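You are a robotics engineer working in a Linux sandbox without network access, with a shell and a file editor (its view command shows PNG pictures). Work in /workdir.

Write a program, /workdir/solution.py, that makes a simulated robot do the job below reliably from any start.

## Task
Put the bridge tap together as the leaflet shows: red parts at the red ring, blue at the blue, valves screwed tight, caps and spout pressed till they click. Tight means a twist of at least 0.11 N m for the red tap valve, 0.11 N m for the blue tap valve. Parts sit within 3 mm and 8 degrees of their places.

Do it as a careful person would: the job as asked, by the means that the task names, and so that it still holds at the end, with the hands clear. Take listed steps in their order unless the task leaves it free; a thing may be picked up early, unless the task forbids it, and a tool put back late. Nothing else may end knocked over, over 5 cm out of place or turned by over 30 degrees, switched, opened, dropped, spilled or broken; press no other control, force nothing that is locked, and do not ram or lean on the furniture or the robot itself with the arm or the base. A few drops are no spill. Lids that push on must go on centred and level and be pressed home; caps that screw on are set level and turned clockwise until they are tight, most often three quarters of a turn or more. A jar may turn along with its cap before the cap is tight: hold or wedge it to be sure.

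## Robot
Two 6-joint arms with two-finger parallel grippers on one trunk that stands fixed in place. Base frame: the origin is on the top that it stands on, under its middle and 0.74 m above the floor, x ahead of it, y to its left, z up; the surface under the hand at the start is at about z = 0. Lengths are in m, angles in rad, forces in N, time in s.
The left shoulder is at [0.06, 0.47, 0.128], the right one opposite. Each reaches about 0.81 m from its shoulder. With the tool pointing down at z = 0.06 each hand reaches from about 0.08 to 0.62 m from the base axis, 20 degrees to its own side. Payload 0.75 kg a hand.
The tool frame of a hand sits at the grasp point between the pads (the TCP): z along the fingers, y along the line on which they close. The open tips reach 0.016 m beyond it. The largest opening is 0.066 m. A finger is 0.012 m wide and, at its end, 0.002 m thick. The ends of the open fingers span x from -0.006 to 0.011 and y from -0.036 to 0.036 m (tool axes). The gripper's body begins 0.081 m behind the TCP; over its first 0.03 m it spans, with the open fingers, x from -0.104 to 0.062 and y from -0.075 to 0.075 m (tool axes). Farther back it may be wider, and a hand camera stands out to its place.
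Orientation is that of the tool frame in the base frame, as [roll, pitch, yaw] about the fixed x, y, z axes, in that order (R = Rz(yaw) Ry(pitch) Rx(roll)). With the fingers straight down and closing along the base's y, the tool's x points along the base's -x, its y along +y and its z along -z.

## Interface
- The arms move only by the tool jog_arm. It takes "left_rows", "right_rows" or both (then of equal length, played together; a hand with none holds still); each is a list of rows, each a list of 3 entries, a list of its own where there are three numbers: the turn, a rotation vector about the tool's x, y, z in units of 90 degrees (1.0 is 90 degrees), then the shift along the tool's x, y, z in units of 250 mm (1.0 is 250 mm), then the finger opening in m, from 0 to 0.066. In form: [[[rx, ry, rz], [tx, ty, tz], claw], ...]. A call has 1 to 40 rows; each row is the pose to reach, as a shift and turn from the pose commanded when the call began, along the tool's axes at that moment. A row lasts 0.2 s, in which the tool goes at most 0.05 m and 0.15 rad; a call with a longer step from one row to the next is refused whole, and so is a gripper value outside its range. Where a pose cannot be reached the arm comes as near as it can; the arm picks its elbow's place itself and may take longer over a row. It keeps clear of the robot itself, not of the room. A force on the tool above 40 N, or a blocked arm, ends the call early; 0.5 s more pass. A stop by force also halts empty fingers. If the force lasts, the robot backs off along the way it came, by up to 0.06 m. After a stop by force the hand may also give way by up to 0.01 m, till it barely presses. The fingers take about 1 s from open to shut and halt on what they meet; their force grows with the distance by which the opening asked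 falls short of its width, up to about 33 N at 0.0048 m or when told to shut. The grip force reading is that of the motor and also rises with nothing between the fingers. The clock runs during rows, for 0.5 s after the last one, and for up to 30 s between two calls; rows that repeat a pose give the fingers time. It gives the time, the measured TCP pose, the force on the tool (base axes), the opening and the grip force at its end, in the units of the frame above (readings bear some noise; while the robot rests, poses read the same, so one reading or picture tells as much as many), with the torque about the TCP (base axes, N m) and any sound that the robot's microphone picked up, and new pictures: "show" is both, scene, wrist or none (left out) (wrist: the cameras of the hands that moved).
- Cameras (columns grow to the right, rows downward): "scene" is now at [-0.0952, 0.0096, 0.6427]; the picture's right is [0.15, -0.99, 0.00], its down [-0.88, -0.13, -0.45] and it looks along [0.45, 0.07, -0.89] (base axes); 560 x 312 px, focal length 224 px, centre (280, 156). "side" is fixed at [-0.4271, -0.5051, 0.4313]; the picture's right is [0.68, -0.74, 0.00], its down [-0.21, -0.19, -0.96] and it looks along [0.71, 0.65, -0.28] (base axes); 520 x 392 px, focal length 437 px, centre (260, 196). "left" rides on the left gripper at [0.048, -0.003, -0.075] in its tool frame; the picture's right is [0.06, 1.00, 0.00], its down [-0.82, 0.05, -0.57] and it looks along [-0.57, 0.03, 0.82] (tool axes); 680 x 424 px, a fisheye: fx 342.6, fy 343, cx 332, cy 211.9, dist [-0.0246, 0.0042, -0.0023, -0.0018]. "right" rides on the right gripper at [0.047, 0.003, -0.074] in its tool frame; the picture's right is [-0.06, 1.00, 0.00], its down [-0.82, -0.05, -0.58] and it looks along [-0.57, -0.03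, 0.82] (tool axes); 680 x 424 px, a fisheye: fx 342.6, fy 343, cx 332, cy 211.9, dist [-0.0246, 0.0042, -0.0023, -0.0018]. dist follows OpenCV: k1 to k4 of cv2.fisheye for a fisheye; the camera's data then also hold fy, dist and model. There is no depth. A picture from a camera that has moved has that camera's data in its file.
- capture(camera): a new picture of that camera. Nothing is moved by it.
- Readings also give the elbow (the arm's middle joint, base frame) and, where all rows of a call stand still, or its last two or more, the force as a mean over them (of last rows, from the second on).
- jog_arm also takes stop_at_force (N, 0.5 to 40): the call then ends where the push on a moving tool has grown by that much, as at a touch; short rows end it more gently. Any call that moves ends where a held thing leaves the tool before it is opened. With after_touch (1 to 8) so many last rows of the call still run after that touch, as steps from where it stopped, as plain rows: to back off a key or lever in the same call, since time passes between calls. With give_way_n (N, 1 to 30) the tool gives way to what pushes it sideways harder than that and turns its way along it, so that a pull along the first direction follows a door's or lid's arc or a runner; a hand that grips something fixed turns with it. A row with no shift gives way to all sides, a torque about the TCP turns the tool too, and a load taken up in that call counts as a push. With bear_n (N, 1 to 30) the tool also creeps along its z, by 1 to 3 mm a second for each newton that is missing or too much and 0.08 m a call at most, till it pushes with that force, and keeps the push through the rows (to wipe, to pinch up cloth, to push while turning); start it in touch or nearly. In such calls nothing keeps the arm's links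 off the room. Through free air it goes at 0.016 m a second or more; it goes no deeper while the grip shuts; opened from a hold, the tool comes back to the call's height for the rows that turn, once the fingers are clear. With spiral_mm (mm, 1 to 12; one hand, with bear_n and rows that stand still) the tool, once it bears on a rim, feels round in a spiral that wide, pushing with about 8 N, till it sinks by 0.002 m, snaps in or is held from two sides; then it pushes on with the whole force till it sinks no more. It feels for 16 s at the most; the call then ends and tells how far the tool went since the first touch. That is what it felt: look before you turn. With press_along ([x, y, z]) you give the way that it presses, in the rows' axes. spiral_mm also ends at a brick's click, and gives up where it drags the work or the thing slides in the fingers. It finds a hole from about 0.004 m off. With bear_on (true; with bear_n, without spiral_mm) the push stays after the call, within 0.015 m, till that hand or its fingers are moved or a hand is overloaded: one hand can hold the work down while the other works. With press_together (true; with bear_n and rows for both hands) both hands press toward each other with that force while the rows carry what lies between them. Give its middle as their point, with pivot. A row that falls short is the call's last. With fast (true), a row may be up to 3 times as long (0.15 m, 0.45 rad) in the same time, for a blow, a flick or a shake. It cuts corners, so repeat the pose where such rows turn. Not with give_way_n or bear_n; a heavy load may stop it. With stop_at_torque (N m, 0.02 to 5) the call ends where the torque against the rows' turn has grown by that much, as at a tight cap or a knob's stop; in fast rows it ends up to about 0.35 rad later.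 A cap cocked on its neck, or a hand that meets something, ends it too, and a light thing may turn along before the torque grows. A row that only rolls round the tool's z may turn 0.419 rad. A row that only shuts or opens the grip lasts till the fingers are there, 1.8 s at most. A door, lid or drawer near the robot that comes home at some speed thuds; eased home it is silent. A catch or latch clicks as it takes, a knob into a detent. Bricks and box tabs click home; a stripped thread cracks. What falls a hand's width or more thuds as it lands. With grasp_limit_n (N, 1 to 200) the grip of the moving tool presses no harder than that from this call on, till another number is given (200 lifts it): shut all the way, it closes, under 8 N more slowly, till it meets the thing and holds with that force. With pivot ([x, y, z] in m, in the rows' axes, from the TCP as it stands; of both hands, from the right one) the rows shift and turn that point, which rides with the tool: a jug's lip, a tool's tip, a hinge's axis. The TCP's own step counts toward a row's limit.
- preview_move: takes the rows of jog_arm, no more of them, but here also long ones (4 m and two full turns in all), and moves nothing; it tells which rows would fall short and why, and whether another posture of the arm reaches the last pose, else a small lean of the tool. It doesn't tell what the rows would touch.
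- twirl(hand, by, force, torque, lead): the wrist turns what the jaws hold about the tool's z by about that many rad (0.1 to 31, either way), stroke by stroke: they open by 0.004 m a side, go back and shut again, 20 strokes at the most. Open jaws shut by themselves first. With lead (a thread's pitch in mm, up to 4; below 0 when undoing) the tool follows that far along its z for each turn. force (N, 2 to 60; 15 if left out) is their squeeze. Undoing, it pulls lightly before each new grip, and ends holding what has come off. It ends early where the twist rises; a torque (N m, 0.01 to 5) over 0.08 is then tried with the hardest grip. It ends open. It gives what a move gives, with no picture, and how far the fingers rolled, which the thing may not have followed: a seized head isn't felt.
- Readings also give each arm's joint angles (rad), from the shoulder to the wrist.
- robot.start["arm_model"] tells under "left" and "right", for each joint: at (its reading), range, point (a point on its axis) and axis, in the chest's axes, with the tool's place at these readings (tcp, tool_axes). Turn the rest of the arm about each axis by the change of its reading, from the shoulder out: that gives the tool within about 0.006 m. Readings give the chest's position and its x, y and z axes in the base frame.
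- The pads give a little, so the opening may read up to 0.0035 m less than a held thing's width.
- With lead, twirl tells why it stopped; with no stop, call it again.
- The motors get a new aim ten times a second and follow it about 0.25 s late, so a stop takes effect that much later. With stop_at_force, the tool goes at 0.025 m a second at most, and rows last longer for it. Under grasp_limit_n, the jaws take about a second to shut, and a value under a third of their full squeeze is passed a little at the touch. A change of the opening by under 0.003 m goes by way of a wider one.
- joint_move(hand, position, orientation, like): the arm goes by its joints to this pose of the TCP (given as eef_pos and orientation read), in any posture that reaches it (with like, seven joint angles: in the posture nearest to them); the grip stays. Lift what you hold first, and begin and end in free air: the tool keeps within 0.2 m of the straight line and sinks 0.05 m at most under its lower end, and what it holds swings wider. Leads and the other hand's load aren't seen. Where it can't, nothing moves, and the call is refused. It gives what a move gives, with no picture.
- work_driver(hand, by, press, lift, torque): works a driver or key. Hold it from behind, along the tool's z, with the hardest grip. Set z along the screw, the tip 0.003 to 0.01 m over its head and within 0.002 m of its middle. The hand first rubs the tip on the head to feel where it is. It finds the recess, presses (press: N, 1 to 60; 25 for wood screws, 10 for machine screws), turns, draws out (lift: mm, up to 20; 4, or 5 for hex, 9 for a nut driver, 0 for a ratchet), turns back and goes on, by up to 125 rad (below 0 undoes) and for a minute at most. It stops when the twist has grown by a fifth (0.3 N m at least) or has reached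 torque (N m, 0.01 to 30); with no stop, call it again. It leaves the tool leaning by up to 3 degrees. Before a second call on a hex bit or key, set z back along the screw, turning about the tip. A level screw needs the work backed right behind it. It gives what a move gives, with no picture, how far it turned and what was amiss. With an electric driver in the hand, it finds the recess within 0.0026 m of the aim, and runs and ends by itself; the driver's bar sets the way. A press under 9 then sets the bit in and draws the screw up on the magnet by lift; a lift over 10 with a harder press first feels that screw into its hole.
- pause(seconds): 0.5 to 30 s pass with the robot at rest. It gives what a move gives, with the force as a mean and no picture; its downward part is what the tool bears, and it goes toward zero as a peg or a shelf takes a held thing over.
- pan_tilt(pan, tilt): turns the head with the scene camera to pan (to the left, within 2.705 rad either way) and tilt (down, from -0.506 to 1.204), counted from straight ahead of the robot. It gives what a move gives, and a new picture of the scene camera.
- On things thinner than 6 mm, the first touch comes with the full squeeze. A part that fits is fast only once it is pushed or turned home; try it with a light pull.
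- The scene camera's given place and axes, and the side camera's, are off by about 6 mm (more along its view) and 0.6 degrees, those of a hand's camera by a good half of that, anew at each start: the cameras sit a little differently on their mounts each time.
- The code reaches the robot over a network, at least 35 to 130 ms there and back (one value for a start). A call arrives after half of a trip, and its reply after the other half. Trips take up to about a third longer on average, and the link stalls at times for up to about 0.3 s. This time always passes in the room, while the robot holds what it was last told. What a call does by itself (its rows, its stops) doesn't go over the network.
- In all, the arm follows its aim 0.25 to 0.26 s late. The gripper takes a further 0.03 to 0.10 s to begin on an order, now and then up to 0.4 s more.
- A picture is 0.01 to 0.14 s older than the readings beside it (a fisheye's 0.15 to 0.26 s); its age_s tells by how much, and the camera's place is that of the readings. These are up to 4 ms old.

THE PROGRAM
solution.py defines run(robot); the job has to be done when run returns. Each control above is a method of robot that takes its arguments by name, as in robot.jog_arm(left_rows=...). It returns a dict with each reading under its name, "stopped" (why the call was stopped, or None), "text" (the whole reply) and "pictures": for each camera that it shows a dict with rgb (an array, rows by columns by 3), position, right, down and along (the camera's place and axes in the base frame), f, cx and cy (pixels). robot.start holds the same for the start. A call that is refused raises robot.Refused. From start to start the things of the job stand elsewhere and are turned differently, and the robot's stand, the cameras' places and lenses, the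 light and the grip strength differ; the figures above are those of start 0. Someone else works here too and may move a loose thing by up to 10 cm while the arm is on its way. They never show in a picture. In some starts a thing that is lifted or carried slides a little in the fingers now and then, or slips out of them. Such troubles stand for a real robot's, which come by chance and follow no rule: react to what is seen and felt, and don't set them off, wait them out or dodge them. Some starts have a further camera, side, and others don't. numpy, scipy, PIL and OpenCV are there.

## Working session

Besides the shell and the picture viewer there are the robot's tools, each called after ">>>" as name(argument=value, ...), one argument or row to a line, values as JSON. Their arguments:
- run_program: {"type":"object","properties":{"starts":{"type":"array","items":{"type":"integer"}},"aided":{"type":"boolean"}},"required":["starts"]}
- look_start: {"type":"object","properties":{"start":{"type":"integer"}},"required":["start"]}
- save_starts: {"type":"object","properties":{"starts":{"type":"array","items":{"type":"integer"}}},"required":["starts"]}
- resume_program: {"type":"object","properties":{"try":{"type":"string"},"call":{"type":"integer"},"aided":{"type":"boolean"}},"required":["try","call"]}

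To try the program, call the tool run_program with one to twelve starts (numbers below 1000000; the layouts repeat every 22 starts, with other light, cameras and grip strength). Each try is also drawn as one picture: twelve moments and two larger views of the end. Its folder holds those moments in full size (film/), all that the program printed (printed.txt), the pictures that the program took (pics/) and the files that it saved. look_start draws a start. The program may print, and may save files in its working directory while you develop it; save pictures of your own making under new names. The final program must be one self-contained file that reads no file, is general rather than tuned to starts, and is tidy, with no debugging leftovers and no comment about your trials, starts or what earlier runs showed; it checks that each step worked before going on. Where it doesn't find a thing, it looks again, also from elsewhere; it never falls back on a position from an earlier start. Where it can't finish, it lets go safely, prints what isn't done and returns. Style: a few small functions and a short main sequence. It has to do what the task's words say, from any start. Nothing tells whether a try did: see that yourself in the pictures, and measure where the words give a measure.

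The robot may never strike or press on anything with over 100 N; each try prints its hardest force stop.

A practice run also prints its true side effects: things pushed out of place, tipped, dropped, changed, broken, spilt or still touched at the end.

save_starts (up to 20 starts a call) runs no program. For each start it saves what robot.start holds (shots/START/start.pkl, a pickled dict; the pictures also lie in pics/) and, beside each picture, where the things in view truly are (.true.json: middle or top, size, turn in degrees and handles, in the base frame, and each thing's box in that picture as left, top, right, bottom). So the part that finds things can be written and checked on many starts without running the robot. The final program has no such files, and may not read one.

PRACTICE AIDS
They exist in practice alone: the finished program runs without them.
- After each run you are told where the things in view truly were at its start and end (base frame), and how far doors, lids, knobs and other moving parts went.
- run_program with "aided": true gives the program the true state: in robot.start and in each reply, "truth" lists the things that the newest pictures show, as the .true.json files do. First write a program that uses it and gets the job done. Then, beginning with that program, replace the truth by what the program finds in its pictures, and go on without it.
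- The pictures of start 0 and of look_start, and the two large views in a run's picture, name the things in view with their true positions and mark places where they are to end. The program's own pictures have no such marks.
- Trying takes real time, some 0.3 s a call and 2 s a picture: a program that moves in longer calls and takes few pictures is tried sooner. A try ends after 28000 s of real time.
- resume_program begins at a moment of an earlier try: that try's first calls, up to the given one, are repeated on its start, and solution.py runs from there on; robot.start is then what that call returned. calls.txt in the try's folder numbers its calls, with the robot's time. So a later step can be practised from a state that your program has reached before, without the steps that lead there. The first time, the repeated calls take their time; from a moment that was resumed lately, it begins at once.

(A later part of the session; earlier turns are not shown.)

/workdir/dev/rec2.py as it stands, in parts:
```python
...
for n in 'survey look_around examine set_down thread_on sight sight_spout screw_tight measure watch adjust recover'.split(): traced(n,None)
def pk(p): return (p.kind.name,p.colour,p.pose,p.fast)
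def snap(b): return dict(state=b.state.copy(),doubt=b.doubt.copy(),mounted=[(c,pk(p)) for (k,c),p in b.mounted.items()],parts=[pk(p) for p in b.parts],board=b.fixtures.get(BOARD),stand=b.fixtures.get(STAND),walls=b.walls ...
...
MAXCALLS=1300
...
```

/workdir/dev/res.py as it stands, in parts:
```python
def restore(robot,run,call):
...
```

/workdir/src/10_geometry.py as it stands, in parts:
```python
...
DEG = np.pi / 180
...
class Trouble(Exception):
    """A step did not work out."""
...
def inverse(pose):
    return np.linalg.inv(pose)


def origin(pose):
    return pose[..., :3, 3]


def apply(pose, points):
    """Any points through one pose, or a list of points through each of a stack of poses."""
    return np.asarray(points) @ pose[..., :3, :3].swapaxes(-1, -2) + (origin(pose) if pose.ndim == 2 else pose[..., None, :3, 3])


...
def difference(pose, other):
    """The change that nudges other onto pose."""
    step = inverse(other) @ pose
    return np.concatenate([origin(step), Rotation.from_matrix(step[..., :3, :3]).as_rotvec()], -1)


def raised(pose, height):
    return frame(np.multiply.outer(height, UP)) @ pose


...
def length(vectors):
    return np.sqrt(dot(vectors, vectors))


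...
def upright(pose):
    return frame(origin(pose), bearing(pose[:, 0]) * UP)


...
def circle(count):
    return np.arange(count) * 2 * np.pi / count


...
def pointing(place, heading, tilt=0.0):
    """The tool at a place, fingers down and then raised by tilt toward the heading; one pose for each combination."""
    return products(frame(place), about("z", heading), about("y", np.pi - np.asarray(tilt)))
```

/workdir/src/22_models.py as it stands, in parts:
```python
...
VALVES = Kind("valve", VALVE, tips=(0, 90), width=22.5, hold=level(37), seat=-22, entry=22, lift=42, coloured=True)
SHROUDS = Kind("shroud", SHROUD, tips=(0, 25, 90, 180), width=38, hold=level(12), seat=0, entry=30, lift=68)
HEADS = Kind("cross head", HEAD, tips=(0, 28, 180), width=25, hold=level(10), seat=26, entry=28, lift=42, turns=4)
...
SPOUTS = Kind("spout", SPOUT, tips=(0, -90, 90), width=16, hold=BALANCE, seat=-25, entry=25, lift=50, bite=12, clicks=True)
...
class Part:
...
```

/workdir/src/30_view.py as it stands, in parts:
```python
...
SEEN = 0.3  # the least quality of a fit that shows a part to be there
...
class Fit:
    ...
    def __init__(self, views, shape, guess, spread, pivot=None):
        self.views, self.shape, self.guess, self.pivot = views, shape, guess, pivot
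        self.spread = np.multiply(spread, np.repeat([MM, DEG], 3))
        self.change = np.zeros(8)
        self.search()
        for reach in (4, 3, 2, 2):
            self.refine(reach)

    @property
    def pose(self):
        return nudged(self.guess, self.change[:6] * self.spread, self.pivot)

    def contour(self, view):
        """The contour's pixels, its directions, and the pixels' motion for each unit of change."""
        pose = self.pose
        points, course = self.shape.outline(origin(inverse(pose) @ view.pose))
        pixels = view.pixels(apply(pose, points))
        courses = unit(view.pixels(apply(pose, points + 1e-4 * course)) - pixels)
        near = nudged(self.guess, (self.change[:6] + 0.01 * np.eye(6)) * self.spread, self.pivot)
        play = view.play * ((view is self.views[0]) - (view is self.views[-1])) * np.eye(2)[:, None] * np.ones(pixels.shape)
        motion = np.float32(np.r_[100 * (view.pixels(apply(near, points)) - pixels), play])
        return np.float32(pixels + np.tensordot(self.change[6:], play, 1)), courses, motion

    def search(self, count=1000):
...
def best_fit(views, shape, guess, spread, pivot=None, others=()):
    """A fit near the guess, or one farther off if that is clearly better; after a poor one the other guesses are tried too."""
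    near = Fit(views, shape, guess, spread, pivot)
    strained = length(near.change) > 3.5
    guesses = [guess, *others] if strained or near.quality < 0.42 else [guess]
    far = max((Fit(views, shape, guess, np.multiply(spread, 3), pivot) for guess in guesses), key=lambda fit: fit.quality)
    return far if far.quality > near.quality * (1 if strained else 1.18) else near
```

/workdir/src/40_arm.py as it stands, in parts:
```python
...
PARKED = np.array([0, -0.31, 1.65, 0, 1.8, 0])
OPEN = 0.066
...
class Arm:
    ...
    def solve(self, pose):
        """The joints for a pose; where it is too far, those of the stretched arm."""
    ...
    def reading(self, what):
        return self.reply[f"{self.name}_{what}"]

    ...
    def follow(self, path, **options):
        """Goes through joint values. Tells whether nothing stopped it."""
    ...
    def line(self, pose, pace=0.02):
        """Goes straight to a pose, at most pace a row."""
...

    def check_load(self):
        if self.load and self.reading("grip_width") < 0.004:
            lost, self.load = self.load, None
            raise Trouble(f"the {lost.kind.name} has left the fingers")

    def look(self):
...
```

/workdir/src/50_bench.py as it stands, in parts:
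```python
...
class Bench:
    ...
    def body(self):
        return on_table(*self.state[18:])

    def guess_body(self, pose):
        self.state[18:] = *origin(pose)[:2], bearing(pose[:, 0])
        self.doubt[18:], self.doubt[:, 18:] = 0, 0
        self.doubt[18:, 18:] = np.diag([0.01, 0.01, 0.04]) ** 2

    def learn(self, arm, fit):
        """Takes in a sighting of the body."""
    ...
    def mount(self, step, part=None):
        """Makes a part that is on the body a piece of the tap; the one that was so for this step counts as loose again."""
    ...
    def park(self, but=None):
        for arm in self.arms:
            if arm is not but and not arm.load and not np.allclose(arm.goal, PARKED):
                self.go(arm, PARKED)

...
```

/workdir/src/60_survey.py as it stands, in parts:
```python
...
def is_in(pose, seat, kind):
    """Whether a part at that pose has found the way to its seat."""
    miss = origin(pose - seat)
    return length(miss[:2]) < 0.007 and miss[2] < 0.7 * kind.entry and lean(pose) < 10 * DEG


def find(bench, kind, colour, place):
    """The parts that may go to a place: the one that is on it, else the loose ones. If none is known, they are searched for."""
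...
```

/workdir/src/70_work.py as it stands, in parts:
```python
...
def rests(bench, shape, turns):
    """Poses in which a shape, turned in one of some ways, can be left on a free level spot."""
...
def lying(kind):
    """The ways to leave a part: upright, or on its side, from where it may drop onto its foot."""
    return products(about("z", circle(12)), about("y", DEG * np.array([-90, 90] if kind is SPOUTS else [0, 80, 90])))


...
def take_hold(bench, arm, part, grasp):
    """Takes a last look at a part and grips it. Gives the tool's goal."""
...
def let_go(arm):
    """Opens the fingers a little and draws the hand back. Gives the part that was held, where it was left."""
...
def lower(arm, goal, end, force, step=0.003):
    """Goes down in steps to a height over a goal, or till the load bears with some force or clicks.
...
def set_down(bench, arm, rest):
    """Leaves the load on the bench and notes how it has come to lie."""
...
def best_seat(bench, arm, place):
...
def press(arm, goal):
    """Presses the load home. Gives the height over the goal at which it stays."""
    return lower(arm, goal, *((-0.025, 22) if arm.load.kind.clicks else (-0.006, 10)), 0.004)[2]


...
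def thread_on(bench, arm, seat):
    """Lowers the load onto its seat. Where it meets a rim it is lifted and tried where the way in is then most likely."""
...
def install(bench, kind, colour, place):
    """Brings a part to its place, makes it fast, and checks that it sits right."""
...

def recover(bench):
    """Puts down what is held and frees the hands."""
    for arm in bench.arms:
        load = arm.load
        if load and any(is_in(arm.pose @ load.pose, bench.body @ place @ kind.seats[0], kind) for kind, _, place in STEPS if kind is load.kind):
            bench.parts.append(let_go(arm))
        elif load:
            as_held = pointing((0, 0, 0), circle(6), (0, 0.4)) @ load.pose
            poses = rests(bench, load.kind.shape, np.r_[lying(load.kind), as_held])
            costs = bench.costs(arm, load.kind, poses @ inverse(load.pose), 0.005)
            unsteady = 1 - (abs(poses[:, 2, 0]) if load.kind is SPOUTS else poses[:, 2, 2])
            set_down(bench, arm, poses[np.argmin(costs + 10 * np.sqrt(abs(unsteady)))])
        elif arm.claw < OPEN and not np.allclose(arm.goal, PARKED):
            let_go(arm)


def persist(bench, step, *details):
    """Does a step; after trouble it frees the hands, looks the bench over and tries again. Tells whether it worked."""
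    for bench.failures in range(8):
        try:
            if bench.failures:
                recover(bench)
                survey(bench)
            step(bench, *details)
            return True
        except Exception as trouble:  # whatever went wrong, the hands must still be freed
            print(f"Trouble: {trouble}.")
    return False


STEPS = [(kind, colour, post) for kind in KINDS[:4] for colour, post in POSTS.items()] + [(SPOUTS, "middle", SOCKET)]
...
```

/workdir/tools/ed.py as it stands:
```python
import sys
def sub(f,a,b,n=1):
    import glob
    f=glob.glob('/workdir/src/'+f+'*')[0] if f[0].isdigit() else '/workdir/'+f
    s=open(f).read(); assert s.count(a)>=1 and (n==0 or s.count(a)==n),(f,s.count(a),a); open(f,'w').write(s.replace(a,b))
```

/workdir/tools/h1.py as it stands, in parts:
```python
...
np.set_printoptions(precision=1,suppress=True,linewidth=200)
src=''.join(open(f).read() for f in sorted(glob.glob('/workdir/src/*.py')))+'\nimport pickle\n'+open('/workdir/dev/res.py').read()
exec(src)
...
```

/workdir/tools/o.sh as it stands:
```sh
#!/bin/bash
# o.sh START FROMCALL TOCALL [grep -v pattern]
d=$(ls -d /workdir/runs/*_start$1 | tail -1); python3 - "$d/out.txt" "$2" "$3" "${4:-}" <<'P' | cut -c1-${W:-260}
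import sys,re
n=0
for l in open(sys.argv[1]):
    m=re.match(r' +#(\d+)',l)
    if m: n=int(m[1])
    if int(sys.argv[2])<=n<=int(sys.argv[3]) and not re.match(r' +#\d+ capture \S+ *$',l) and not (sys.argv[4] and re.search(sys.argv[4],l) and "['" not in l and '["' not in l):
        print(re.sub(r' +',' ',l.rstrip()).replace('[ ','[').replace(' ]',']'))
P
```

```bash
cd /workdir; cp -r src old/src_033; cd tools; cat > /tmp/e.py <<'E'
from ed import sub
sub('10', 'import itertools\n', 'import itertools\nimport re\n')
sub('22', '''    fast: bool = False

''', '''    fast: bool = False  # screwed tight or clicked home
    felt: bool = False  # the fingers have had it where it is

''')
sub('40', '''            if self.load and any(sound in self.reply["text"] for sound in ("snap", "click")):
                self.load.fast = True
''', '''            if self.load and (sounds := re.findall("snap|click|pop", self.reply["text"])):
                self.load.fast = sounds[-1] != "pop"
''')
sub('50', '''    def variety(self''', '''    def distrust(self, part):
        """A part was not met as it should be. It is forgotten, unless it had been felt there: then it gets another chance."""
        if not part.felt:
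            self.parts.remove(part)
        part.felt = False

    def variety(self''')
sub('60', '''    bench.guess_body(guess)
    vote = 0
''', '''    riders, vote = {part: inverse(bench.body) @ part.pose for part in bench.parts if part.felt}, 0
    bench.guess_body(guess)
''')
sub('60', '''    bench.body_seen = True
''', '''    bench.body_seen = True
    for part, pose in riders.items():
        part.pose = bench.body @ pose
''')
sub('60', '''  # it may have been taken for one of these
''', '''  # it may have been taken for one of these
    bench.parts.append(Part(kind, colour, bench.body @ place @ kind.seats[0]))  # or be on its place
''')
sub('70', '''    arm.load = Part(kind, part.colour, inverse(arm.pose) @ fit.pose)
    arm.load.pose[1, 3] -= apply(arm.load.pose, origin(grasp))[1]
    return grip


def pick(bench, arm, part, grasp):
    """Lifts a part. If that fails, the part has to be found anew."""
    try:
        arm.line(raised(take_hold(bench, arm, part, grasp), part.kind.lift), 0.007)
    finally:
        bench.parts.remove(part)
    if''', '''    arm.load = dataclasses.replace(part, pose=inverse(arm.pose) @ fit.pose, felt=True)
    arm.load.pose[1, 3] -= apply(arm.load.pose, origin(grasp))[1]
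    return grip


def take(bench, arm, part, grasp):
    """Makes a part the arm's load. Gives the tool's goal."""
    try:
        grip = take_hold(bench, arm, part, grasp)
    except Trouble:
        bench.distrust(part)
        raise
    bench.parts.remove(part)
    return grip


def pick(bench, arm, part, grasp):
    arm.line(raised(take(bench, arm, part, grasp), part.kind.lift), 0.007)
    if''')
sub('70', '''    for view, (spot, *_) in zip(views, stances):
        seen = best_fit([view], bench.tap, bench.body, (3, 3, 2, 0.7, 0.7, 1.5), bench.body @ spot)
        if seen.quality > 0.33:
            bench.learn(arm, seen)
        view.pose, view.play = inverse(seen.pose) @ view.pose, 0.25
    return views
''', '''    bench.body_seen = False
    for view, (spot, *_) in zip(views, stances):
        seen = best_fit([view], bench.tap, bench.body, (3, 3, 2, 0.7, 0.7, 1.5), bench.body @ spot)
        if seen.quality > 0.33:
            bench.learn(arm, seen)
            bench.body_seen = True
        view.pose, view.play = inverse(seen.pose) @ view.pose, 0.25
    if not bench.body_seen:
        raise Trouble("the tap's body is no longer where it was")
    return views
''')
sub('70', '''def press(arm, goal):
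    """Presses the load home. Gives the height over the goal at which it stays."""
    return lower(arm, goal, *((-0.025, 22) if arm.load.kind.clicks else (-0.006, 10)), 0.004)[2]
''', '''def press(arm, goal, askew):
    """Presses the load home, unless a click would lock it askew. Gives the height over the goal at which it stays."""
    end, force = (-0.006, 10) if not arm.load.kind.clicks else (0.004, 7) if askew else (-0.025, 22)
    return lower(arm, goal, end, force, 0.004)[2]
''')
sub('70', '''            askew = kind is SPOUTS and abs(difference(arm.pose @ arm.load.pose, bench.body)[5]) > 3 * DEG  # the click would lock it so
            height = lower(arm, goal, 0.004, 7)[2] if askew else press(arm, goal)
''', '''            height = press(arm, goal, kind is SPOUTS and abs(difference(arm.pose @ arm.load.pose, bench.body)[5]) > 3 * DEG)
''')
sub('70', '''def bring(bench, kind, colour, place):''', '''def put_on(bench, arm, place):
    """Leaves the load on a place of the tap. If it slips from the fingers over that place, it is taken to have dropped onto it."""
    load, seat = arm.load, best_seat(bench, arm, place)
    try:
        thread_on(bench, arm, seat)
    finally:
        if not arm.load and length(origin(arm.pose @ load.pose - bench.body @ seat)[:2]) < 0.015:
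            bench.parts.append(Part(load.kind, load.colour, bench.body @ seat))
    bench.parts.append(let_go(arm))
    return bench.parts[-1]


def bring(bench, kind, colour, place):''')
sub('70', '''            thread_on(bench, arm, best_seat(bench, arm, place))
            bench.parts.append(let_go(arm))
            return bench.parts[-1]
''', '''            return put_on(bench, arm, place)
''')
sub('70', '''    way = upright(take_hold(bench, arm, part, grasp) @ inverse(grasp)) @ turns @ grasp
    bench.parts.remove(part)
    arm.line(way[0], 0.004)
    if arm.follow(arm.solve(way)) and shares[stop] == 1:
        press(arm, raised(way[-1], origin(bench.body @ seat - part.pose)[2]))
''', '''    way = upright(take(bench, arm, part, grasp) @ inverse(grasp)) @ turns @ grasp
    free = raised(way, 0.01 * (kind is SPOUTS))  # clear of its catch
    arm.line(free[0], 0.004)
    if arm.follow(arm.solve(free), stop_at_torque=0.3):
        press(arm, raised(way[-1], origin(bench.body @ seat - part.pose)[2]), shares[stop] < 1)
''')
sub('70', '''    if fit.quality < SEEN or origin(fit.pose - guess)[2] < -0.006:
        bench.parts.remove(part)
''', '''    if fit.quality < 0.25 or origin(fit.pose - guess)[2] < -0.006:
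        bench.distrust(part)
''')
sub('70', '''    part, locked = find(bench, kind, colour, place)[0], False
    for attempt in range(7):
        if locked or attempt == 4''', '''    part = find(bench, kind, colour, place)[0]
    for attempt in range(7):
        if attempt == 4''')
sub('70', '''(part.fast or kind in (SHROUDS, HEADS)):''', '''(part.felt if kind in (SHROUDS, HEADS) else part.fast):''')
sub('70', '''        locked = kind is SPOUTS and part.fast and not aligned
        if kind is not VALVES and not locked and is_in''', '''        if kind is not VALVES and is_in''')
sub('70', '''    if kind is not SPOUTS:
        bench.parts.remove(part)
    raise Trouble(f"the {kind.name} does not sit right on the tap")''', '''    bench.distrust(part)
    raise Trouble(f"the {kind.name} does not sit right on the tap")''')
E
PYTHONPATH=. python3 /tmp/e.py; cat ../dev/res.py; cat ../dev/x25.py; cat build.sh
```

```text
def restore(robot,run,call):
    import glob
    L=pickle.load(open(glob.glob('/workdir/runs/'+run)[0]+'/log.pkl','rb')); now=robot.start; robot.start=L['log'][0][2]
    b=Bench(robot); robot.start=now; K={k.name:k for k in KINDS}; un=lambda p:Part(K[p[0]],*p[1:])
    if 'check' in L['keep']: S=L['keep']['check'][call]
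    else:
        F={f['label']:f['pose'] for f in L['fits'][::-1]}
        S=dict(state=L['keep']['state'],doubt=b.doubt/10+1e-6*np.eye(21),mount=L['keep']['mount'],board=F['measure_fixture BOARD'],stand=F['measure_fixture SPOUT_ON_STAND'],walls=lattice((.53,-.25,0),(.53,.25,0),.012),
               parts=[('spout','grey',F['measure_stand SPOUT'],False)],mounted=[(c,(k.name,c,raised(p@k.seats[0],-.006*(k is VALVES)),True)) for k,c,p in STEPS[:8]])
    b.state[:]=S['state']; b.doubt=S['doubt']; b.body_seen=True; b.fixtures={BOARD:S['board'],STAND:S['stand']}; b.parts=list(map(un,S['parts']))
    b.walls=(S['walls'][:,None]+lattice((0,0,0),(0,0,.27),.012)).reshape(-1,3); b.mounted={(K[p[0]],c):un(p) for c,p in S['mounted']}; b.mount(None)
    for a,m in zip(b.arms,S['mount']):
        a.mount=m; a.reply=now; a.goal=a.joints; a.aim=a.read_pose
        if length(a.goal-PARKED)<.1: a.goal=PARKED
    return b
def main(robot):
    def gap(F):
        log=pickle.load(open('/workdir/runs/'+F[0]+'/log.pkl','rb'))['log']; o=[o for _,_,o in log[:F[1]+1] if 'left_eef_pos' in o][-1]
        return sum(length(np.subtract(o[k],robot.start[k])) for k in('left_eef_pos','right_eef_pos'))
    bench=restore(robot,*min(FROM,key=gap))
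    for step in STEPS[len(bench.mounted):]: install(bench,*step)
    bench.park()
FROM=[('030_start100',379)]; MAXCALLS=130
def main(robot):
    bench=restore(robot,*FROM[0])
    p=[p for p in bench.parts if p.kind is SPOUTS][0]; p.fast=True; p.pose=bench.body@SOCKET@SPOUTS.seats[0]@about('z',4*DEG)
    install(bench,*STEPS[8]); bench.park()
#!/bin/bash
cd /workdir; cat src/*.py "$@" > solution.py; python3 -m py_compile solution.py
```

```bash
cd /workdir/tools; cat > /tmp/e.py <<'E'
from ed import sub
sub('70', '''def put_on(bench, arm, place):
    """Leaves the load on a place of the tap. If it slips from the fingers over that place, it is taken to have dropped onto it."""
    load, seat = arm.load, best_seat(bench, arm, place)
    try:
        thread_on(bench, arm, seat)
    finally:
        if not arm.load and length(origin(arm.pose @ load.pose - bench.body @ seat)[:2]) < 0.015:
            bench.parts.append(Part(load.kind, load.colour, bench.body @ seat))
    bench.parts.append(let_go(arm))
    return bench.parts[-1]


''', '')
sub('70', '''            return put_on(bench, arm, place)
''', '''            thread_on(bench, arm, best_seat(bench, arm, place))
            bench.parts.append(let_go(arm))
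            return bench.parts[-1]
''')
sub('70', '''            bench.parts.remove(part)
            raise Trouble(f"no hand can take the {kind.name} as it lies")''', '''            bench.distrust(part)
            raise Trouble(f"no hand can take the {kind.name} as it lies")''')
sub('40', '''    def check_load(self):
        if self.load and self.reading("grip_width") < 0.004:
            lost, self.load = self.load, None
            raise Trouble(f"the {lost.kind.name} has left the fingers")
''', '''    @property
    def shut(self):
        return self.reading("grip_width") < 0.004

    def check_load(self):
        if self.load and self.shut:
            raise Trouble(f"the {self.load.kind.name} has left the fingers")
''')
s=open('/workdir/src/70_work.py').read()
a=s.index('def recover(bench):'); b=s.index('def persist(')
s=s[:a]+'''def unload(bench, arm):
    """Leaves the load in a seat that it has got into, or else on the bench."""
    load, kind, pose = arm.load, arm.load.kind, arm.pose @ arm.load.pose
    seat = min((bench.body @ place @ kind.seats[0] for *_, place in STEPS), key=lambda seat: length(origin(seat - pose)))
    if arm.shut:  # it is lost, and may have dropped into the seat
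        load.pose, load.felt = inverse(arm.pose) @ raised(pose, origin(seat - pose)[2]), False
    if is_in(arm.pose @ load.pose, seat, kind):
        bench.parts.append(let_go(arm))
    elif arm.shut:
        let_go(arm)
    else:
        poses = rests(bench, kind.shape, np.r_[lying(kind), pointing((0, 0, 0), circle(6), (0, 0.4)) @ load.pose])
        costs = bench.costs(arm, kind, poses @ inverse(load.pose), 0.005)
        unsteady = 1 - (abs(poses[:, 2, 0]) if kind is SPOUTS else poses[:, 2, 2])
        set_down(bench, arm, poses[np.argmin(costs + 10 * np.sqrt(abs(unsteady)))])


def recover(bench):
    """Frees the hands."""
    for arm in bench.arms:
        if arm.load:
            unload(bench, arm)
        elif arm.claw < OPEN and not np.allclose(arm.goal, PARKED):
            let_go(arm)


'''+s[b:]
open('/workdir/src/70_work.py','w').write(s)
E
PYTHONPATH=. python3 /tmp/e.py; cd ..; sed -i "s/def pk(p): return (p.kind.name,p.colour,p.pose,p.fast)/def pk(p): return (p.kind.name,p.colour,p.pose,p.fast,p.felt)/" dev/rec2.py
python3 - <<'E'
s=open('/workdir/dev/res.py').read()
s=s.replace("b.mount(None)\n","b.mount(None)\n    for p in b.mounted.values(): p.felt=True\n")
s=s.replace("    for step in STEPS[len(bench.mounted):]: install(bench,*step)\n","    for step in STEPS[len(bench.mounted):UPTO]: persist(bench,install,*step)\n")+"UPTO=None\n"
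open('/workdir/dev/res.py','w').write(s)
E
echo "FROM=[('033_start97',416)]; MAXCALLS=200" > dev/x26.py; tools/build.sh dev/rec2.py dev/res.py dev/x26.py
```

```text
(no output)
```

>>> resume_program(
  try="033_start97",
  call=416,
  aided=true,
)

```text
start 97: the program ran to its end; ended at 1130 s after 71 calls; force stops 0; side effects: none; picture: runs/034_start97/film.png
truly, at the start (base frame, m): bridge tap body middle [0.224, -0.026, 0.047], turned -149.0 degrees; valve shroud middle [0.483, 0.245, 0.02], turned -129.0 degrees; cross head middle [0.277, 0.396, 0.019], turned 54.0 degrees; valve shroud middle [0.066, 0.278, 0.013], turned -131.0 degrees; cross head middle [0.198, 0.184, 0.019], turned 138.0 degrees; red tap valve middle [0.444, 0.321, 0.05], turned 1.0 degrees; red index cap middle [0.268, -0.203, 0.008], turned 33.0 degrees; blue tap valve middle [0.369, 0.242, 0.053], turned 20.0 degrees; blue index cap middle [0.447, -0.314, 0.017], turned 106.0 degrees; swan neck spout middle [0.385, -0.42, 0.102], turned -88.0 degrees; bridge tap parts board middle [0.325, 0.275, 0.021], turned -90.0 degrees; bridge tap leaflet middle [0.615, -0.019, 0.133], turned -92.0 degrees; bridge tap parts board middle [0.342, -0.382, 0.05], turned -88.0 degrees
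truly, at the end (base frame, m): bridge tap body middle [0.225, -0.02, 0.047], turned -148.0 degrees; valve shroud middle [0.288, 0.019, 0.099], turned -144.0 degrees; cross head middle [0.288, 0.02, 0.122], turned 32.0 degrees; valve shroud middle [0.162, -0.061, 0.099], turned -8.0 degrees; cross head middle [0.161, -0.059, 0.122], turned 121.0 degrees; red tap valve middle [0.288, 0.02, 0.099], turned -71.0 degrees; red index cap middle [0.288, 0.02, 0.14], turned 65.0 degrees; blue tap valve middle [0.161, -0.06, 0.099], turned -41.0 degrees; blue index cap middle [0.161, -0.06, 0.14], turned 79.0 degrees; swan neck spout middle [0.197, 0.026, 0.157], turned -149.0 degrees; bridge tap parts board middle [0.342, -0.382, 0.05], turned -88.0 degrees; bridge tap parts board middle [0.325, 0.275, 0.021], turned -90.0 degrees; brown spares box left lid wing middle [0.439, -0.709, 0.002], turned to 0.0 degrees (shut 90.0, open 0.0); brown spares box tuck flap middle [0.56, -0.618, 0.002], turned to -0.0 degrees (shut 90.0, open 0.0); brown spares box lid middle [0.56, -0.711, 0.002], turned to -0.0 degrees (shut 90.0, open 0.0)
truly, parts that move: brown spares box left lid wing turns from 90 (shut) to 0 (open) degrees: 0 at the start, 0 to 0 on the way, 0 at the end; brown spares box tuck flap turns from 90 (shut) to 0 (open) degrees: -0 at the start, -0 to -0 on the way, -0 at the end; brown spares box lid turns from 90 (shut) to 0 (open) degrees: -0 at the start, -0 to -0 on the way, -0 at the end
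```

```bash
cd /workdir/tools; W=190 ./o.sh 97 22 72 'views_of_tap|measure_body' | head -80
```

```text
 #22 t1006 r 5 [186.7 -39.8 267.4] lag [-1.7 -0.3 1.3] F [-0.2 3.4 0.8] Tz -0.15 w17.3
 #23 t1007 r 4 [187.5 -39.1 267.] lag [-0.7 1.6 4.] F [-0.7 -1. 0.2] Tz -0.04 w17.3
 #24 t1008 r 5 [188. -39.2 263.7] lag [-0.2 1.6 3.8] F [0.1 2.1 2.6] Tz -0.11 w17.3
 #25 t1010 r 5 [187.5 -39.6 258.6] lag [-0.8 0.1 1.5] F [-0.7 0.6 2.9] Tz -0.19 w17.3
 #26 t1011 r 4 [188.5 -38.7 252.2] lag [0.4 0.5 -1.9] F [0.2 -3.9 -1.2] Tz 0.06 w17.3
 #27 t1013 r 5 [188.7 -38.2 249.4] lag [0.5 0.5 -1.8] F [-0.2 2.1 3.1] Tz -0.13 w17.3
 #28 t1014 r 5 [188.7 -38.3 246.7] lag [0.4 0.7 -0.4] F [-0.3 0.6 4.2] Tz -0.2 w17.3
== watch
 #29 t1018 l 12 [185.3 95.1 204.3] lag [0.7 1.8 -1.] F [4.1 -9.9 1.1] Tz 0.0 w66.0
 #31 t1022 l 12 [290. 77.6 205.2] lag [0.5 0.9 -0.1] F [-8.5 6.9 -3.1] Tz 0.14 w66.0
 fit watch SPOUT L5 L6 q0.47 [-0.8 0.9 78.8] lean 0.7@-150 yaw 91.1 chg [0. -1.8 -0.] [-0.7 -0. -1.] TRUE d[1. -1.6 0.2] yaw -58.0 tilt 1 z 0.078
 fit watch SPOUT L5 L6 q0.45 [-0.2 0.8 78.8] lean 1.0@-158 yaw 81.6 chg [-0.5 5. 0.3] [5.9 0.2 5.8] TRUE d[-3.2 6.3 0.6] yaw -58.0 tilt 1 z 0.078
 #33 t1028 l 21 [315.7 471.1 301.4] lag [-1.5 -1.4 0.8] F [8.4 -0.6 5.1] Tz -0.04 w66.0
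 #34 t1030 r 5 [188.5 -38.3 243.] lag [0.4 0.4 -0.2] F [-0.5 1. 4.4] Tz -0.16 w17.3
 #35 t1031 r 4 [188.5 -38.2 241.1] lag [0.4 0.6 -0.] F [-0.2 0.7 3.] Tz -0.21 w17.3
 #36 t1032 r 1 [189. -37.6 241.5] lag [2. 2.9 0.8] F [-0.5 1.8 4.1] Tz -0.19 w33.4
 #37 t1034 r 8 [160.4 -56.2 278.7] lag [0.6 -0.7 0.9] F [0.7 3.3 -5.2] Tz 0.21 w33.4
== measure
 #38 t1039 r 12 [186.4 -131.1 205.] lag [1.6 -1.6 -0.3] F [-0.2 -0.4 5.1] Tz 0.02 w66.0
 #40 t1046 r 26 [171.8 -51.5 329.4] lag [0.6 0.3 1.1] F [-2.9 -12.7 -9.9] Tz 0.02 w66.0
 #42 t1052 r 20 [288.7 -115. 203.7] lag [-0.9 -2.1 -1.6] F [-5.1 -3.3 -0.2] Tz -0.12 w66.0
 fit measure SPOUT R2 R3 R4 q0.39 [0.3 0.3 67.6] lean 2.4@-7 yaw 89.8 chg [0.3 -0.3 -1.6] [2.4 -0.3 -1.4] TRUE d[0.4 -0.1 -1.8] yaw -58.0 tilt 3 z 0.063
 fit measure SPOUT R2 R3 R4 q0.43 [-2.6 -0.4 69.5] lean 4.2@-2 yaw 90.0 chg [-0.3 2.7 0.3] [4.2 -0.2 -1.1] TRUE d[0.5 0.2 -1.7] yaw -58.0 tilt 3 z 0.063
== adjust
== take_hold right spout [221.2 -19. 67.6] lean 2.4@-155 yaw -58.4 grasp z166 az-94 tilt16
 #44 t1064 r 15 [188.3 -54.3 281.6] lag [1.8 -0.2 1.8] F [-5.4 -12.1 -7.3] Tz -0.02 w34.1
 fit take_hold SPOUT R5 q0.47 [221. -18.5 68.1] lean 2.6@-155 yaw -58.1 chg [-0.3 0.2 0.3] [0.1 -0.2 0.3] TRUE d[-3.7 1.6 -1.4] yaw -58.0 tilt 3 z 0.063
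 #46 t1066 r 5 [182. -50.7 258.] lag [0.6 -1.4 2.] F [5.6 15.2 6.3] Tz -0.01 w34.1
 #47 t1068 r 6 [176.5 -45.3 230.7] lag [-0.5 -0.5 -1.1] F [3.8 8.4 5.8] Tz 0.03 w34.1
 #48 t1069 r 1 [176.5 -45.7 230.7] lag [-0.4 -0.9 -1.1] F [-0.7 -0.7 -0.2] Tz -0.01 w14.6
 #49 t1071 r 7 [182.7 -39.5 241.] lag [0.8 0.6 -2.7] F [-4.8 -11.1 -7.1] Tz -0.09 w14.4
 #50 t1079 r 30 {'stop_at_torque': 0.3} [198.1 20.2 241.5] lag [-0.7 0.8 -2.4] F [-2. -13.9 -7.4] Tz 0.05 w14.4
 #51 t1081 r 5 [197.2 19.8 235.] lag [-1.6 -0.6 -4.7] F [3.7 17.4 4.] Tz 0.0 w14.4
 #52 t1082 r 5 [196.4 19.2 232.7] lag [-1.3 -0.9 -2.9] F [5.4 21.3 4.7] Tz 0.04 w14.4
 #53 t1084 r 5 [196.3 19. 232.7] lag [-0.9 -0.2 1.] F [3.1 17.2 5.3] Tz -0.04 w14.4
 #54 t1086 r 5 [198. 19.3 231.7] lag [1.5 2.6 3.5] F [5.6 16.1 5.9] Tz 0.04 w14.4 ['heard: snap']
 #55 t1087 r 1 [197.1 17.9 228.4] lag [-0.6 -0.8 0.4] F [2.1 7. 1.1] Tz 0.03 w30.5
 #56 t1089 r 8 [189.5 7.2 277.5] lag [0.7 0.4 1.] F [1.3 4.2 -4.] Tz 0.06 w30.5
== measure
 #57 t1093 r 11 [184.7 -130.2 205.1] lag [-0.4 -0.5 -0.3] F [3.6 9. 2.3] Tz 0.0 w66.0
 #59 t1096 r 8 [179. -8.3 319.] lag [0.8 1.3 0.6] F [-3.4 -16.1 -10.8] Tz 0.04 w66.0
 #61 t1100 r 13 [289.7 -113.2 205.] lag [-0.2 -0.1 -0.3] F [9.7 8.3 1.] Tz 0.13 w66.0
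 fit measure SPOUT R6 R7 R8 q0.36 [0.2 0.3 66.7] lean 0.3@176 yaw 0.6 chg [0.2 0.3 -2.5] [-0. -0.3 0.6] TRUE d[-0.5 -1.4 -2.3] yaw -149.0 tilt 0 z 0.069
 fit measure SPOUT R6 R7 R8 q0.37 [-0.8 1.2 67.3] lean 0.6@-69 yaw 0.6 chg [-0.8 1.2 -1.9] [0.6 0.2 0.5] TRUE d[-0.2 -1.2 -2.3] yaw -149.0 tilt 0 z 0.069
== install blue cross head @62
== measure
 #63 t1106 r 13 [141.7 -102.9 227.2] lag [-1.1 -0.2 0.8] F [2.7 10.9 3.3] Tz -0.03 w66.0
 #65 t1111 r 16 [202.4 -71.5 227.7] lag [0. 0.8 1.4] F [-5.3 -10.6 -5.4] Tz -0.06 w66.0
 fit measure HEAD R9 R10 q0.33 [75.3 0.2 112.8] lean 0.3@-157 yaw 134.0 chg [-0.1 -0.4 0.6] [-0.3 0.1 0.1] TRUE d[0.2 -1. 0.8] yaw 121.0 tilt 0 z 0.112
 fit measure HEAD R9 R10 q0.34 [75.6 -1. 112.4] lean 1.8@107 yaw 132.9 chg [-1.2 0.2 0.2] [0.8 1.7 -1.] TRUE d[-0.4 -0.4 0.4] yaw 121.0 tilt 0 z 0.112
== install red cross head @66
== measure
 #67 t1117 r 14 [284.3 -24.6 227.] lag [-0.3 1.2 0.7] F [-4. -8.3 -3.4] Tz 0.04 w66.0
 #69 t1124 r 28 [286. 13. 236.8] lag [1.3 -0.1 0.5] F [-6.9 -15.7 -7.] Tz -0.04 w66.0
 fit measure HEAD R11 R12 q0.37 [-74.8 0.2 114.5] lean 0.6@111 yaw 135.4 chg [0. -0.3 2.3] [0.3 0.6 0.4] TRUE d[0.7 -0.6 2.5] yaw 32.0 tilt 0 z 0.112
 fit measure HEAD R11 R12 q0.38 [-74.7 0.2 114.9] lean 1.5@100 yaw 135.2 chg [-0. -0.4 2.7] [0.9 1.3 0.2] TRUE d[0.7 -0.8 2.8] yaw 32.0 tilt 0 z 0.112
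 #71 t1130 r 17 [318.4 -470.6 301.9] lag [-0.9 2. 1.1] F [8.8 1.2 5.1] Tz 0.02 w66.0
cpu 51.122281505000004
```

```bash
cd /workdir/tools; W=200 ./o.sh 131 330 432 | grep -E "RECOG|examine|take_hold" -A1 | grep -v "^--" | grep -v "== examine" | cut -c1-200 | head -50; cd ..; cat > dev/x27.py <<'E'
FROM=[('033_start131',311)]; MAXCALLS=160
def main(robot):
    bench=restore(robot,*FROM[0])
    globals()['look_around']=lambda b:None
    persist(bench,install,*STEPS[3])
    k,c,p=STEPS[4]; bench.parts.append(Part(k,c,bench.body@p@k.seats[0]))
    persist(bench,install,*STEPS[4])
    k,c,p=STEPS[6]; bench.parts.append(Part(k,c,bench.body@p@k.seats[0]))
    persist(bench,install,*STEPS[6])
    bench.park()
E
tools/build.sh dev/rec2.py dev/res.py dev/x27.py
```

```text
 #370 t968 l 21 [316.9 470.7 302.7] lag [0. -0.2 0.8] F [9.1 0.2 5.] Tz 0.0 w66.1
 #375 t980 r 6 [402. -192.6 141.7] lag [-0.7 1.1 -3.7] F [5.6 10.2 -1.2] Tz -0.23 w66.1
 #379 t989 r 14 [328.4 -188.4 130.3] lag [2. 0. -1.] F [-4.4 -5.5 0.] Tz 0.04 w66.1
 #383 t999 r 6 [304.6 -111.5 138.5] lag [0.7 -0.5 -1.5] F [-6.9 -9.9 -3.4] Tz 0.01 w66.1
 #387 t1011 r 16 [305.8 -197.2 273.7] lag [0.8 0.4 -1.6] F [2.1 1. -5.6] Tz 0.02 w66.1
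 #391 t1020 r 16 [159. -144.4 129.3] lag [1.2 -1.3 -2.1] F [3. 10.1 0.6] Tz -0.04 w66.1
 RECOG R40 R41 grey h116 shroud [225.7 -79.7 104.1] lean 0.0@149 yaw 0.4 q0.29 TRUE d[-8.2 23.2 18.1] yaw 82.0 tilt 0 z 0.086 |SHROUD 0 q0.31 e89 |SHROUD 29 q0.30 e79 |HEAD 31 q0.29 e62 |SHROUD 27 q0.
 #395 t1036 r 19 [414.2 -108.2 143.5] lag [-0.9 1. -2.9] F [8.4 11.2 0.3] Tz -0.12 w66.1
 #401 t1050 r 18 [329.7 -129.5 128.9] lag [-0.3 0.2 -2.4] F [9.1 10. -0.6] Tz 0.04 w66.1
 #405 t1062 r 16 [277.6 -49.5 129.2] lag [-0.1 -0.9 -2.1] F [5.7 13.7 -0.2] Tz -0.02 w66.1
 #409 t1073 r 22 [319.2 -471.1 301.1] lag [1.2 -0.3 -1.2] F [0.9 -0.7 2.8] Tz 0.09 w66.1
 #414 t1086 l 15 [342.8 514.8 199.2] lag [0. 0.1 0.1] F [9.2 0.7 2.2] Tz 0.0 w66.1
 #418 t1096 l 16 [298.5 499.4 146.9] lag [-0.6 -0.1 0.5] F [6.6 -2.9 4.2] Tz 0.14 w66.1
 #422 t1109 l 23 [37.7 608.7 132.4] lag [0.3 -0.2 1.1] F [-1.7 5.1 3.3] Tz -0.08 w66.1
== take_hold right shroud [225.7 -79.7 104.1] lean 0.0@149 yaw 0.4 grasp z25 az-240 tilt10
 #426 t1123 l 25 [318. 472.1 303.1] lag [1.1 1.2 1.2] F [-6.8 0.9 -7.3] Tz 0.01 w66.1
 fit take_hold SHROUD R49 q0.21 [235.4 -98.1 101.6] lean 0.1@-99 yaw 0.4 chg [9.7 -18.4 -2.5] [0.1 -0. 0.] TRUE d[1.5 4.8 15.6] yaw 82.0 tilt 0 z 0.086
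PRINT Trouble: the shroud is no longer where it was.
```

>>> resume_program(
  try="033_start131",
  call=311,
  aided=true,
)

```text
start 131: the program ran to its end; ended at 1043 s after 110 calls; force stops 0; side effects: none; picture: runs/035_start131/film.png
truly, at the start (base frame, m): bridge tap body middle [0.249, -0.028, 0.047], turned 80.0 degrees; valve shroud middle [0.406, 0.064, 0.013], turned 141.0 degrees; cross head middle [0.333, 0.428, 0.01], turned 37.0 degrees; valve shroud middle [0.05, 0.191, 0.013], turned -130.0 degrees; cross head middle [0.202, 0.376, 0.019], turned 87.0 degrees; red tap valve middle [0.452, 0.325, 0.05], turned -67.0 degrees; red index cap middle [0.168, -0.219, 0.017], turned -37.0 degrees; blue tap valve middle [0.425, 0.127, 0.041], turned 119.0 degrees; blue index cap middle [0.319, -0.224, 0.017], turned 57.0 degrees; swan neck spout middle [0.327, -0.36, 0.102], turned -89.0 degrees; bridge tap leaflet middle [0.588, -0.089, 0.133], turned -96.0 degrees; bridge tap parts board middle [0.325, 0.275, 0.021], turned -90.0 degrees; bridge tap parts board middle [0.285, -0.321, 0.05], turned -89.0 degrees
truly, at the end (base frame, m): bridge tap body middle [0.246, -0.027, 0.047], turned 81.0 degrees; valve shroud middle [0.233, -0.101, 0.099], turned 81.0 degrees; cross head middle [0.258, 0.047, 0.122], turned -10.0 degrees; valve shroud middle [0.259, 0.046, 0.099], turned -68.0 degrees; cross head middle [0.202, 0.376, 0.019], turned 87.0 degrees; red tap valve middle [0.234, -0.101, 0.099], turned -158.0 degrees; red index cap middle [0.168, -0.219, 0.017], turned -37.0 degrees; blue tap valve middle [0.259, 0.047, 0.099], turned 111.0 degrees; blue index cap middle [0.259, 0.047, 0.14], turned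 63.0 degrees; swan neck spout middle [0.327, -0.36, 0.102], turned -89.0 degrees; bridge tap parts board middle [0.285, -0.321, 0.05], turned -89.0 degrees; bridge tap parts board middle [0.325, 0.275, 0.021], turned -90.0 degrees; brown spares box left lid wing middle [0.439, -0.709, 0.002], turned to 0.0 degrees (shut 90.0, open 0.0); brown spares box tuck flap middle [0.56, -0.618, 0.002], turned to -0.0 degrees (shut 90.0, open 0.0)
truly, parts that move: brown spares box left lid wing turns from 90 (shut) to 0 (open) degrees: 0 at the start, 0 to 0 on the way, 0 at the end; brown spares box tuck flap turns from 90 (shut) to 0 (open) degrees: -0 at the start, -0 to -0 on the way, -0 at the end; brown spares box lid turns from 90 (shut) to 0 (open) degrees: -0 at the start, -0 to -0 on the way, -0 at the end
#2 Trouble: no loose shroud is in sight.
#41 Trouble: the cross head is not seen on the tap.
#81 Trouble: the fingers did not close well on the cap.
```

```bash
cd /workdir/tools; W=190 ./o.sh 131 0 86 'views_of_tap|measure_body' | grep -v "^ #[4-6][0-9] " | head -90
```

```text
== install red shroud @0
== survey
 #1 pan_tilt S1
PRINT Trouble: no loose shroud is in sight.
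== recover
== survey
 #2 pan_tilt S2
 #3 t799 joint r 0 [317. -470.2 301.8] lag [0. 0. 0.] F [-0.5 0. -2.2] Tz -0.03 w66.1
 #4 t803 r 18 [408.3 -424.2 225.1] lag [-0.4 -2. 0.1] F [-7.6 -0.1 -3.3] Tz 0.05 w66.1
 #6 t810 r 26 [346.8 -301.6 223.9] lag [-0.1 -0.6 -1.1] F [-0.7 -1.7 1.5] Tz 0.08 w66.1
 fit measure_fixture SPOUT_ON_STAND R1 R2 q0.36 [386. -353.8 16.8] lean 0.7@-136 yaw -88.3 chg [-2.8 -1.6 0.4] [-0.2 0.6 0.5]
 fit measure_stand SPOUT R1 R2 q0.40 [386.3 -353.5 16.9] lean 0.7@-149 yaw -88.0 chg [-0.3 0.3 0.1] [0.2 -0.1 0.4] TRUE d[5.1 4. 2.2] yaw -89.0 tilt 0 z 0.014
== examine
 #8 t813 r 11 [317.6 -470.6 303.3] lag [-0.4 0.2 1.] F [1.1 0.5 -5.8] Tz -0.04 w66.1
 #9 t814 joint l 0 [314. 471.6 304.4] lag [-2.1 0.6 0.8] F [-1. -0.4 -0.2] Tz -0.02 w66.1
 #10 t818 l 16 [196.4 432.7 132.] lag [-1.1 0.8 0.6] F [5.1 1.6 4.3] Tz -0.11 w66.1
 #12 t824 l 25 [190.8 364.5 140.9] lag [-0.5 0.6 0.9] F [-0.6 2. -1.5] Tz -0.02 w66.1
 RECOG L1 L2 grey h30 cross head [203.1 378.5 12.5] lean 0.0@-160 yaw 42.1 q0.43 TRUE d[1.1 2.5 3.5] yaw 87.0 tilt 0 z 0.009 |HEAD 1 q0.43 e919 |HEAD 0 q0.43 e915 |HEAD 4 q0.42 e861 |HEAD 5 
== examine
 #14 t831 l 11 [287.6 412.2 132.4] lag [-0.2 -0.8 1.1] F [-5.1 0.7 0.] Tz 0.13 w66.1
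 #16 t836 l 16 [320. 475.9 132.2] lag [0.7 1. 0.9] F [-7.1 -2.6 -3.3] Tz 0.09 w66.1
 RECOG L3 L4 grey h14 cross head [334.4 430.8 1.9] lean 0.0@-114 yaw -7.9 q0.37 TRUE d[1.4 2.8 1.9] yaw 37.0 tilt 0 z 0.0 |HEAD 1 q0.38 e645 |HEAD 0 q0.37 e632 |HEAD 6 q0.35 e458 |HEAD 11 q0
== install red shroud @17
== measure
 #18 t842 l 13 [317.1 471. 303.3] lag [0.2 0.1 1.3] F [0.2 -0.2 -6.] Tz -0.02 w66.1
 #19 t846 r 14 [223.4 -145.6 199.1] lag [-0.1 -2.2 -0.6] F [0.2 -0.7 3.1] Tz 0.04 w66.1
 #21 t852 r 21 [257.2 -92.7 208.2] lag [0.4 0.5 0.1] F [-4.6 -10.6 -3.3] Tz 0.03 w66.1
 fit measure SHROUD R3 R4 q0.35 [-75.4 0.1 87.5] lean 0.4@-115 yaw 0.1 chg [-0.4 0.1 1.3] [0.3 -0.2 0.1] TRUE d[0.3 1.6 1.5] yaw 82.0 tilt 0 z 0.086
 fit measure SHROUD R3 R4 q0.36 [-76.1 0.9 87.5] lean 2.7@-61 yaw 1.3 chg [-1.1 0.9 1.3] [2.4 1.3 1.3] TRUE d[-0.1 1.3 1.5] yaw 82.0 tilt 0 z 0.086
== adjust
== take_hold right shroud [235.7 -99.8 87.5] lean 0.4@-34 yaw 80.7 grasp z24 az-15 tilt0
 #23 t859 r 21 [237.7 -98.7 162.8] lag [0.6 -0.9 1.3] F [6. 13.2 0.7] Tz 0.02 w56.0
 fit take_hold SHROUD R5 q0.43 [236.6 -100.2 86.8] lean 0.1@25 yaw 80.7 chg [0.9 -0.3 -0.7] [-0.3 -0.2 -0.] TRUE d[2.8 2.9 0.8] yaw 82.0 tilt 0 z 0.086
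 #25 t861 r 5 [238. -99. 136.] lag [0.3 -1.2 0.3] F [1. 1.4 4.1] Tz -0.02 w56.0
 #26 t862 r 6 [237.5 -97.8 111.1] lag [-0.2 0.1 0.4] F [0.4 0. 3.7] Tz 0.01 w56.0
 #27 t864 r 1 [237.7 -97.4 110.9] lag [-0. 0.5 0.2] F [-1.4 -4.6 1.9] Tz 0.0 w36.7
 #28 t865 r 4 [237.8 -97.6 111.] lag [0.1 0.3 0.3] F [-2. -6.2 -1.9] Tz 0.03 w36.7
 #29 t866 r 4 {'stop_at_torque': 0.3} [237.8 -97.7 111.] lag [0.1 0.2 0.3] F [-1.6 -5.1 -0.5] Tz 0.03 w36.7
 #30 t868 r 5 [238.1 -96.7 110.7] lag [0.4 1.3 3.9] F [2.6 4.7 13.8] Tz -0.01 w36.7
 #31 t869 r 1 [237.8 -97.9 107.1] lag [0.2 0. 0.4] F [1.2 1.3 4.8] Tz 0.02 w52.7
 #32 t871 r 8 [237.2 -97.6 158.5] lag [-0.7 0.3 1.3] F [-0.2 0.1 -6.5] Tz 0.01 w52.7
== measure
 #33 t874 r 10 [250.5 -144.4 200.9] lag [0.2 -1. 1.1] F [6.3 9.3 2.6] Tz 0.03 w65.9
 #35 t881 r 23 [219.8 -87.3 208.9] lag [-0. 0.4 0.8] F [-1.9 -7.6 -3.7] Tz 0.02 w65.9
 fit measure SHROUD R6 R7 q0.39 [-75.5 -0.7 84.4] lean 0.7@-52 yaw 0.1 chg [-0.5 -0.7 -1.8] [0.6 0.4 -0.1] TRUE d[2.1 -0.5 -1.6] yaw 81.0 tilt 0 z 0.086
 fit measure SHROUD R6 R7 q0.41 [-73.9 0.9 88.2] lean 1.6@-115 yaw 1.5 chg [1.1 0.9 2.] [1.5 -0.7 1.3] TRUE d[0.9 1.1 2.1] yaw 81.0 tilt 0 z 0.086
== install blue cross head @36
== measure
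 #37 t886 r 18 [246.7 2. 225.2] lag [0.1 -1.2 -1.1] F [-4.9 -12.5 -4.8] Tz 0.02 w65.9
 #39 t890 r 11 [193.4 24.7 209.9] lag [0.3 -1.3 -1.6] F [0.1 1.1 4.6] Tz -0.07 w65.9
 fit measure HEAD R8 R9 q0.18 [76.1 0.2 115.6] lean 1.6@47 yaw 42.0 chg [0.9 -0.6 3.4] [-0.1 1.6 -3.] TRUE d[55.5 -327.6 106.6] yaw 87.0 tilt 0 z 0.009
 fit measure HEAD R8 R9 q0.19 [68.7 -4.1 105.3] lean 8.8@-148 yaw 54.4 chg [-7.4 1.6 -6.9] [-2.7 -8.4 9.1] TRUE d[59.4 -337.3 96.2] yaw 87.0 tilt 0 z 0.009
PRINT Trouble: the cross head is not seen on the tap.
== recover
== survey
== install blue cross head @42
 PLAN cost 5.7 left False cpu 0
 PLAN cost 5.3 left False cpu 0
== take_hold left cross head [334.4 430.8 1.9] lean 0.0@-114 yaw -7.9 grasp z22 az90 tilt0
 fit take_hold HEAD L5 q0.48 [333.7 431.8 2.1] lean 0.0@-46 yaw -7.7 chg [-0.7 0.9 0.2] [0. 0. 0.2] TRUE d[0.7 3.8 2.1] yaw 37.0 tilt 0 z 0.0
 fit look_at_load HEAD L6 q0.39 [335.5 432.2 42.7] lean 0.8@-119 yaw -7.2 chg [-0.8 -0.1 1.] [-0.2 -0.5 -0.1] TRUE d[0.4 4.1 0.7] yaw 37.0 tilt 1 z 0.041
 fit look_at_load HEAD L6 q0.40 [335.3 432.2 42.6] lean 0.8@-63 yaw -7.0 chg [-0.9 -0. 1.2] [-0.9 -0.4 -0.4] TRUE d[0.3 4.1 0.6] yaw 37.0 tilt 1 z 0.041
 fit look_at_load HEAD L6 q0.38 [335.9 438.1 37.1] lean 9.6@-101 yaw -6.6 chg [-3.2 0.4 -3.6] [0.3 -9.3 -0.8] TRUE d[0.5 8.5 -5.1] yaw 37.0 tilt 1 z 0.041
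 fit look_at_load HEAD L6 q0.38 [335.6 438.5 36.5] lean 9.7@-96 yaw -6.4 chg [-1.9 0.2 -12.8] [-0.6 -9.5 -0.9] TRUE d[0.4 8.8 -5.7] yaw 37.0 tilt 1 z 0.041
== thread_on
== sight
 fit look_at_load HEAD L7 q0.43 [287.2 66.2 153.7] lean 0.2@112 yaw -54.3 chg [-0.2 -0. 0.5] [0. 0.1 0.4] TRUE d[2.2 3.3 0.7] yaw -9.0 tilt 1 z 0.153
 fit look_at_load HEAD L7 q0.45 [287.4 66.3 153.3] lean 0.4@129 yaw -54.4 chg [-0.4 -0. 0.9] [0.2 0. 0.5] TRUE d[2.3 3.4 0.3] yaw -9.0 tilt 1 z 0.153
 fit see_body tap L7 q0.50 [248.5 -24.2 -0.2] lean 0.1@60 yaw 80.5 chg [-1.1 2.5 -0.3] [-0.1 -0.1 -0.4]
== measure
 #70 t959 l 16 [212.8 48.3 226.9] lag [0.4 0.5 0.6] F [-2.4 10.8 -5.5] Tz -0.08 w65.7
 fit measure HEAD L8 L9 q0.39 [75.4 -0.1 114.5] lean 0.4@-136 yaw -134.8 chg [-0.2 0.4 2.3] [0. 0.4 0.4] TRUE d[-0.1 0.4 2.5] yaw -10.0 tilt 0 z 0.112
 fit measure HEAD L8 L9 q0.40 [75.8 0.3 115.] lean 2.4@-144 yaw -134.4 chg [-0.8 0.4 2.8] [0.4 2.4 0.8] TRUE d[-0.3 0.6 3.] yaw -10.0 tilt 0 z 0.112
== install blue cap @71
== measure
 #72 t964 l 13 [245.5 91.4 230.7] lag [-0.4 1.4 -0.4] F [4.7 -10.5 2.4] Tz -0.02 w65.7
 #74 t969 l 16 [217.9 33.5 230.9] lag [0.3 -1.1 -0.2] F [-1.9 9. -2.1] Tz -0.03 w65.7
 fit measure CAP L10 L11 q0.37 [75.5 -0.2 132.] lean 0.2@28 yaw 0.1 chg [0.5 -0.2 -0.2] [-0.1 0.2 0.1] TRUE d[-60.9 271.6 122.6] yaw 57.0 tilt 0 z 0.009
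 fit measure CAP L10 L11 q0.30 [73.8 4.8 139.9] lean 1.4@74 yaw 1.3 chg [-1.2 4.8 7.7] [-1.4 0.4 1.3] TRUE d[-66.4 270.8 130.5] yaw 57.0 tilt 0 z 0.009
== adjust
== take_hold left cap [260. 48.3 132.] lean 0.2@109 yaw 80.5 grasp z21 az-135 tilt10
 #76 t975 l 13 [254.1 56.8 202.3] lag [-0.9 1.5 0.1] F [5.2 -13.7 3.] Tz 0.02 w36.7
 fit take_hold CAP L12 q0.40 [257.9 51.9 131.] lean 0.2@107 yaw 80.5 chg [-2.1 3.7 -0.9] [-0. -0. 0.] TRUE d[-61.1 276. 121.6] yaw 57.0 tilt 0 z 0.009
 #78 t976 l 5 [254.4 57. 175.7] lag [-1.1 1.7 -1.] F [-0.1 -1.9 4.4] Tz 0.02 w36.7
 #79 t978 l 6 [258.4 52.3 152.1] lag [0.4 0.6 -0.] F [0.3 -0.4 4.8] Tz 0.01 w36.7
 #80 t979 l 1 [258.6 52.3 151.8] lag [0.6 0.6 -0.3] F [-1.7 4.3 3.2] Tz 0.01 w6.7
PRINT Trouble: the fingers did not close well on the cap.
== recover
 #81 t981 l 1 [258.7 52.3 151.9] lag [0.7 0.6 -0.2] F [-2.6 4.3 -2.7] Tz -0.01 w22.7
 #82 t983 l 8 [254.4 59. 202.8] lag [0.8 -0.4 1.7] F [1.4 -2.6 -5.7] Tz -0.04 w22.7
```

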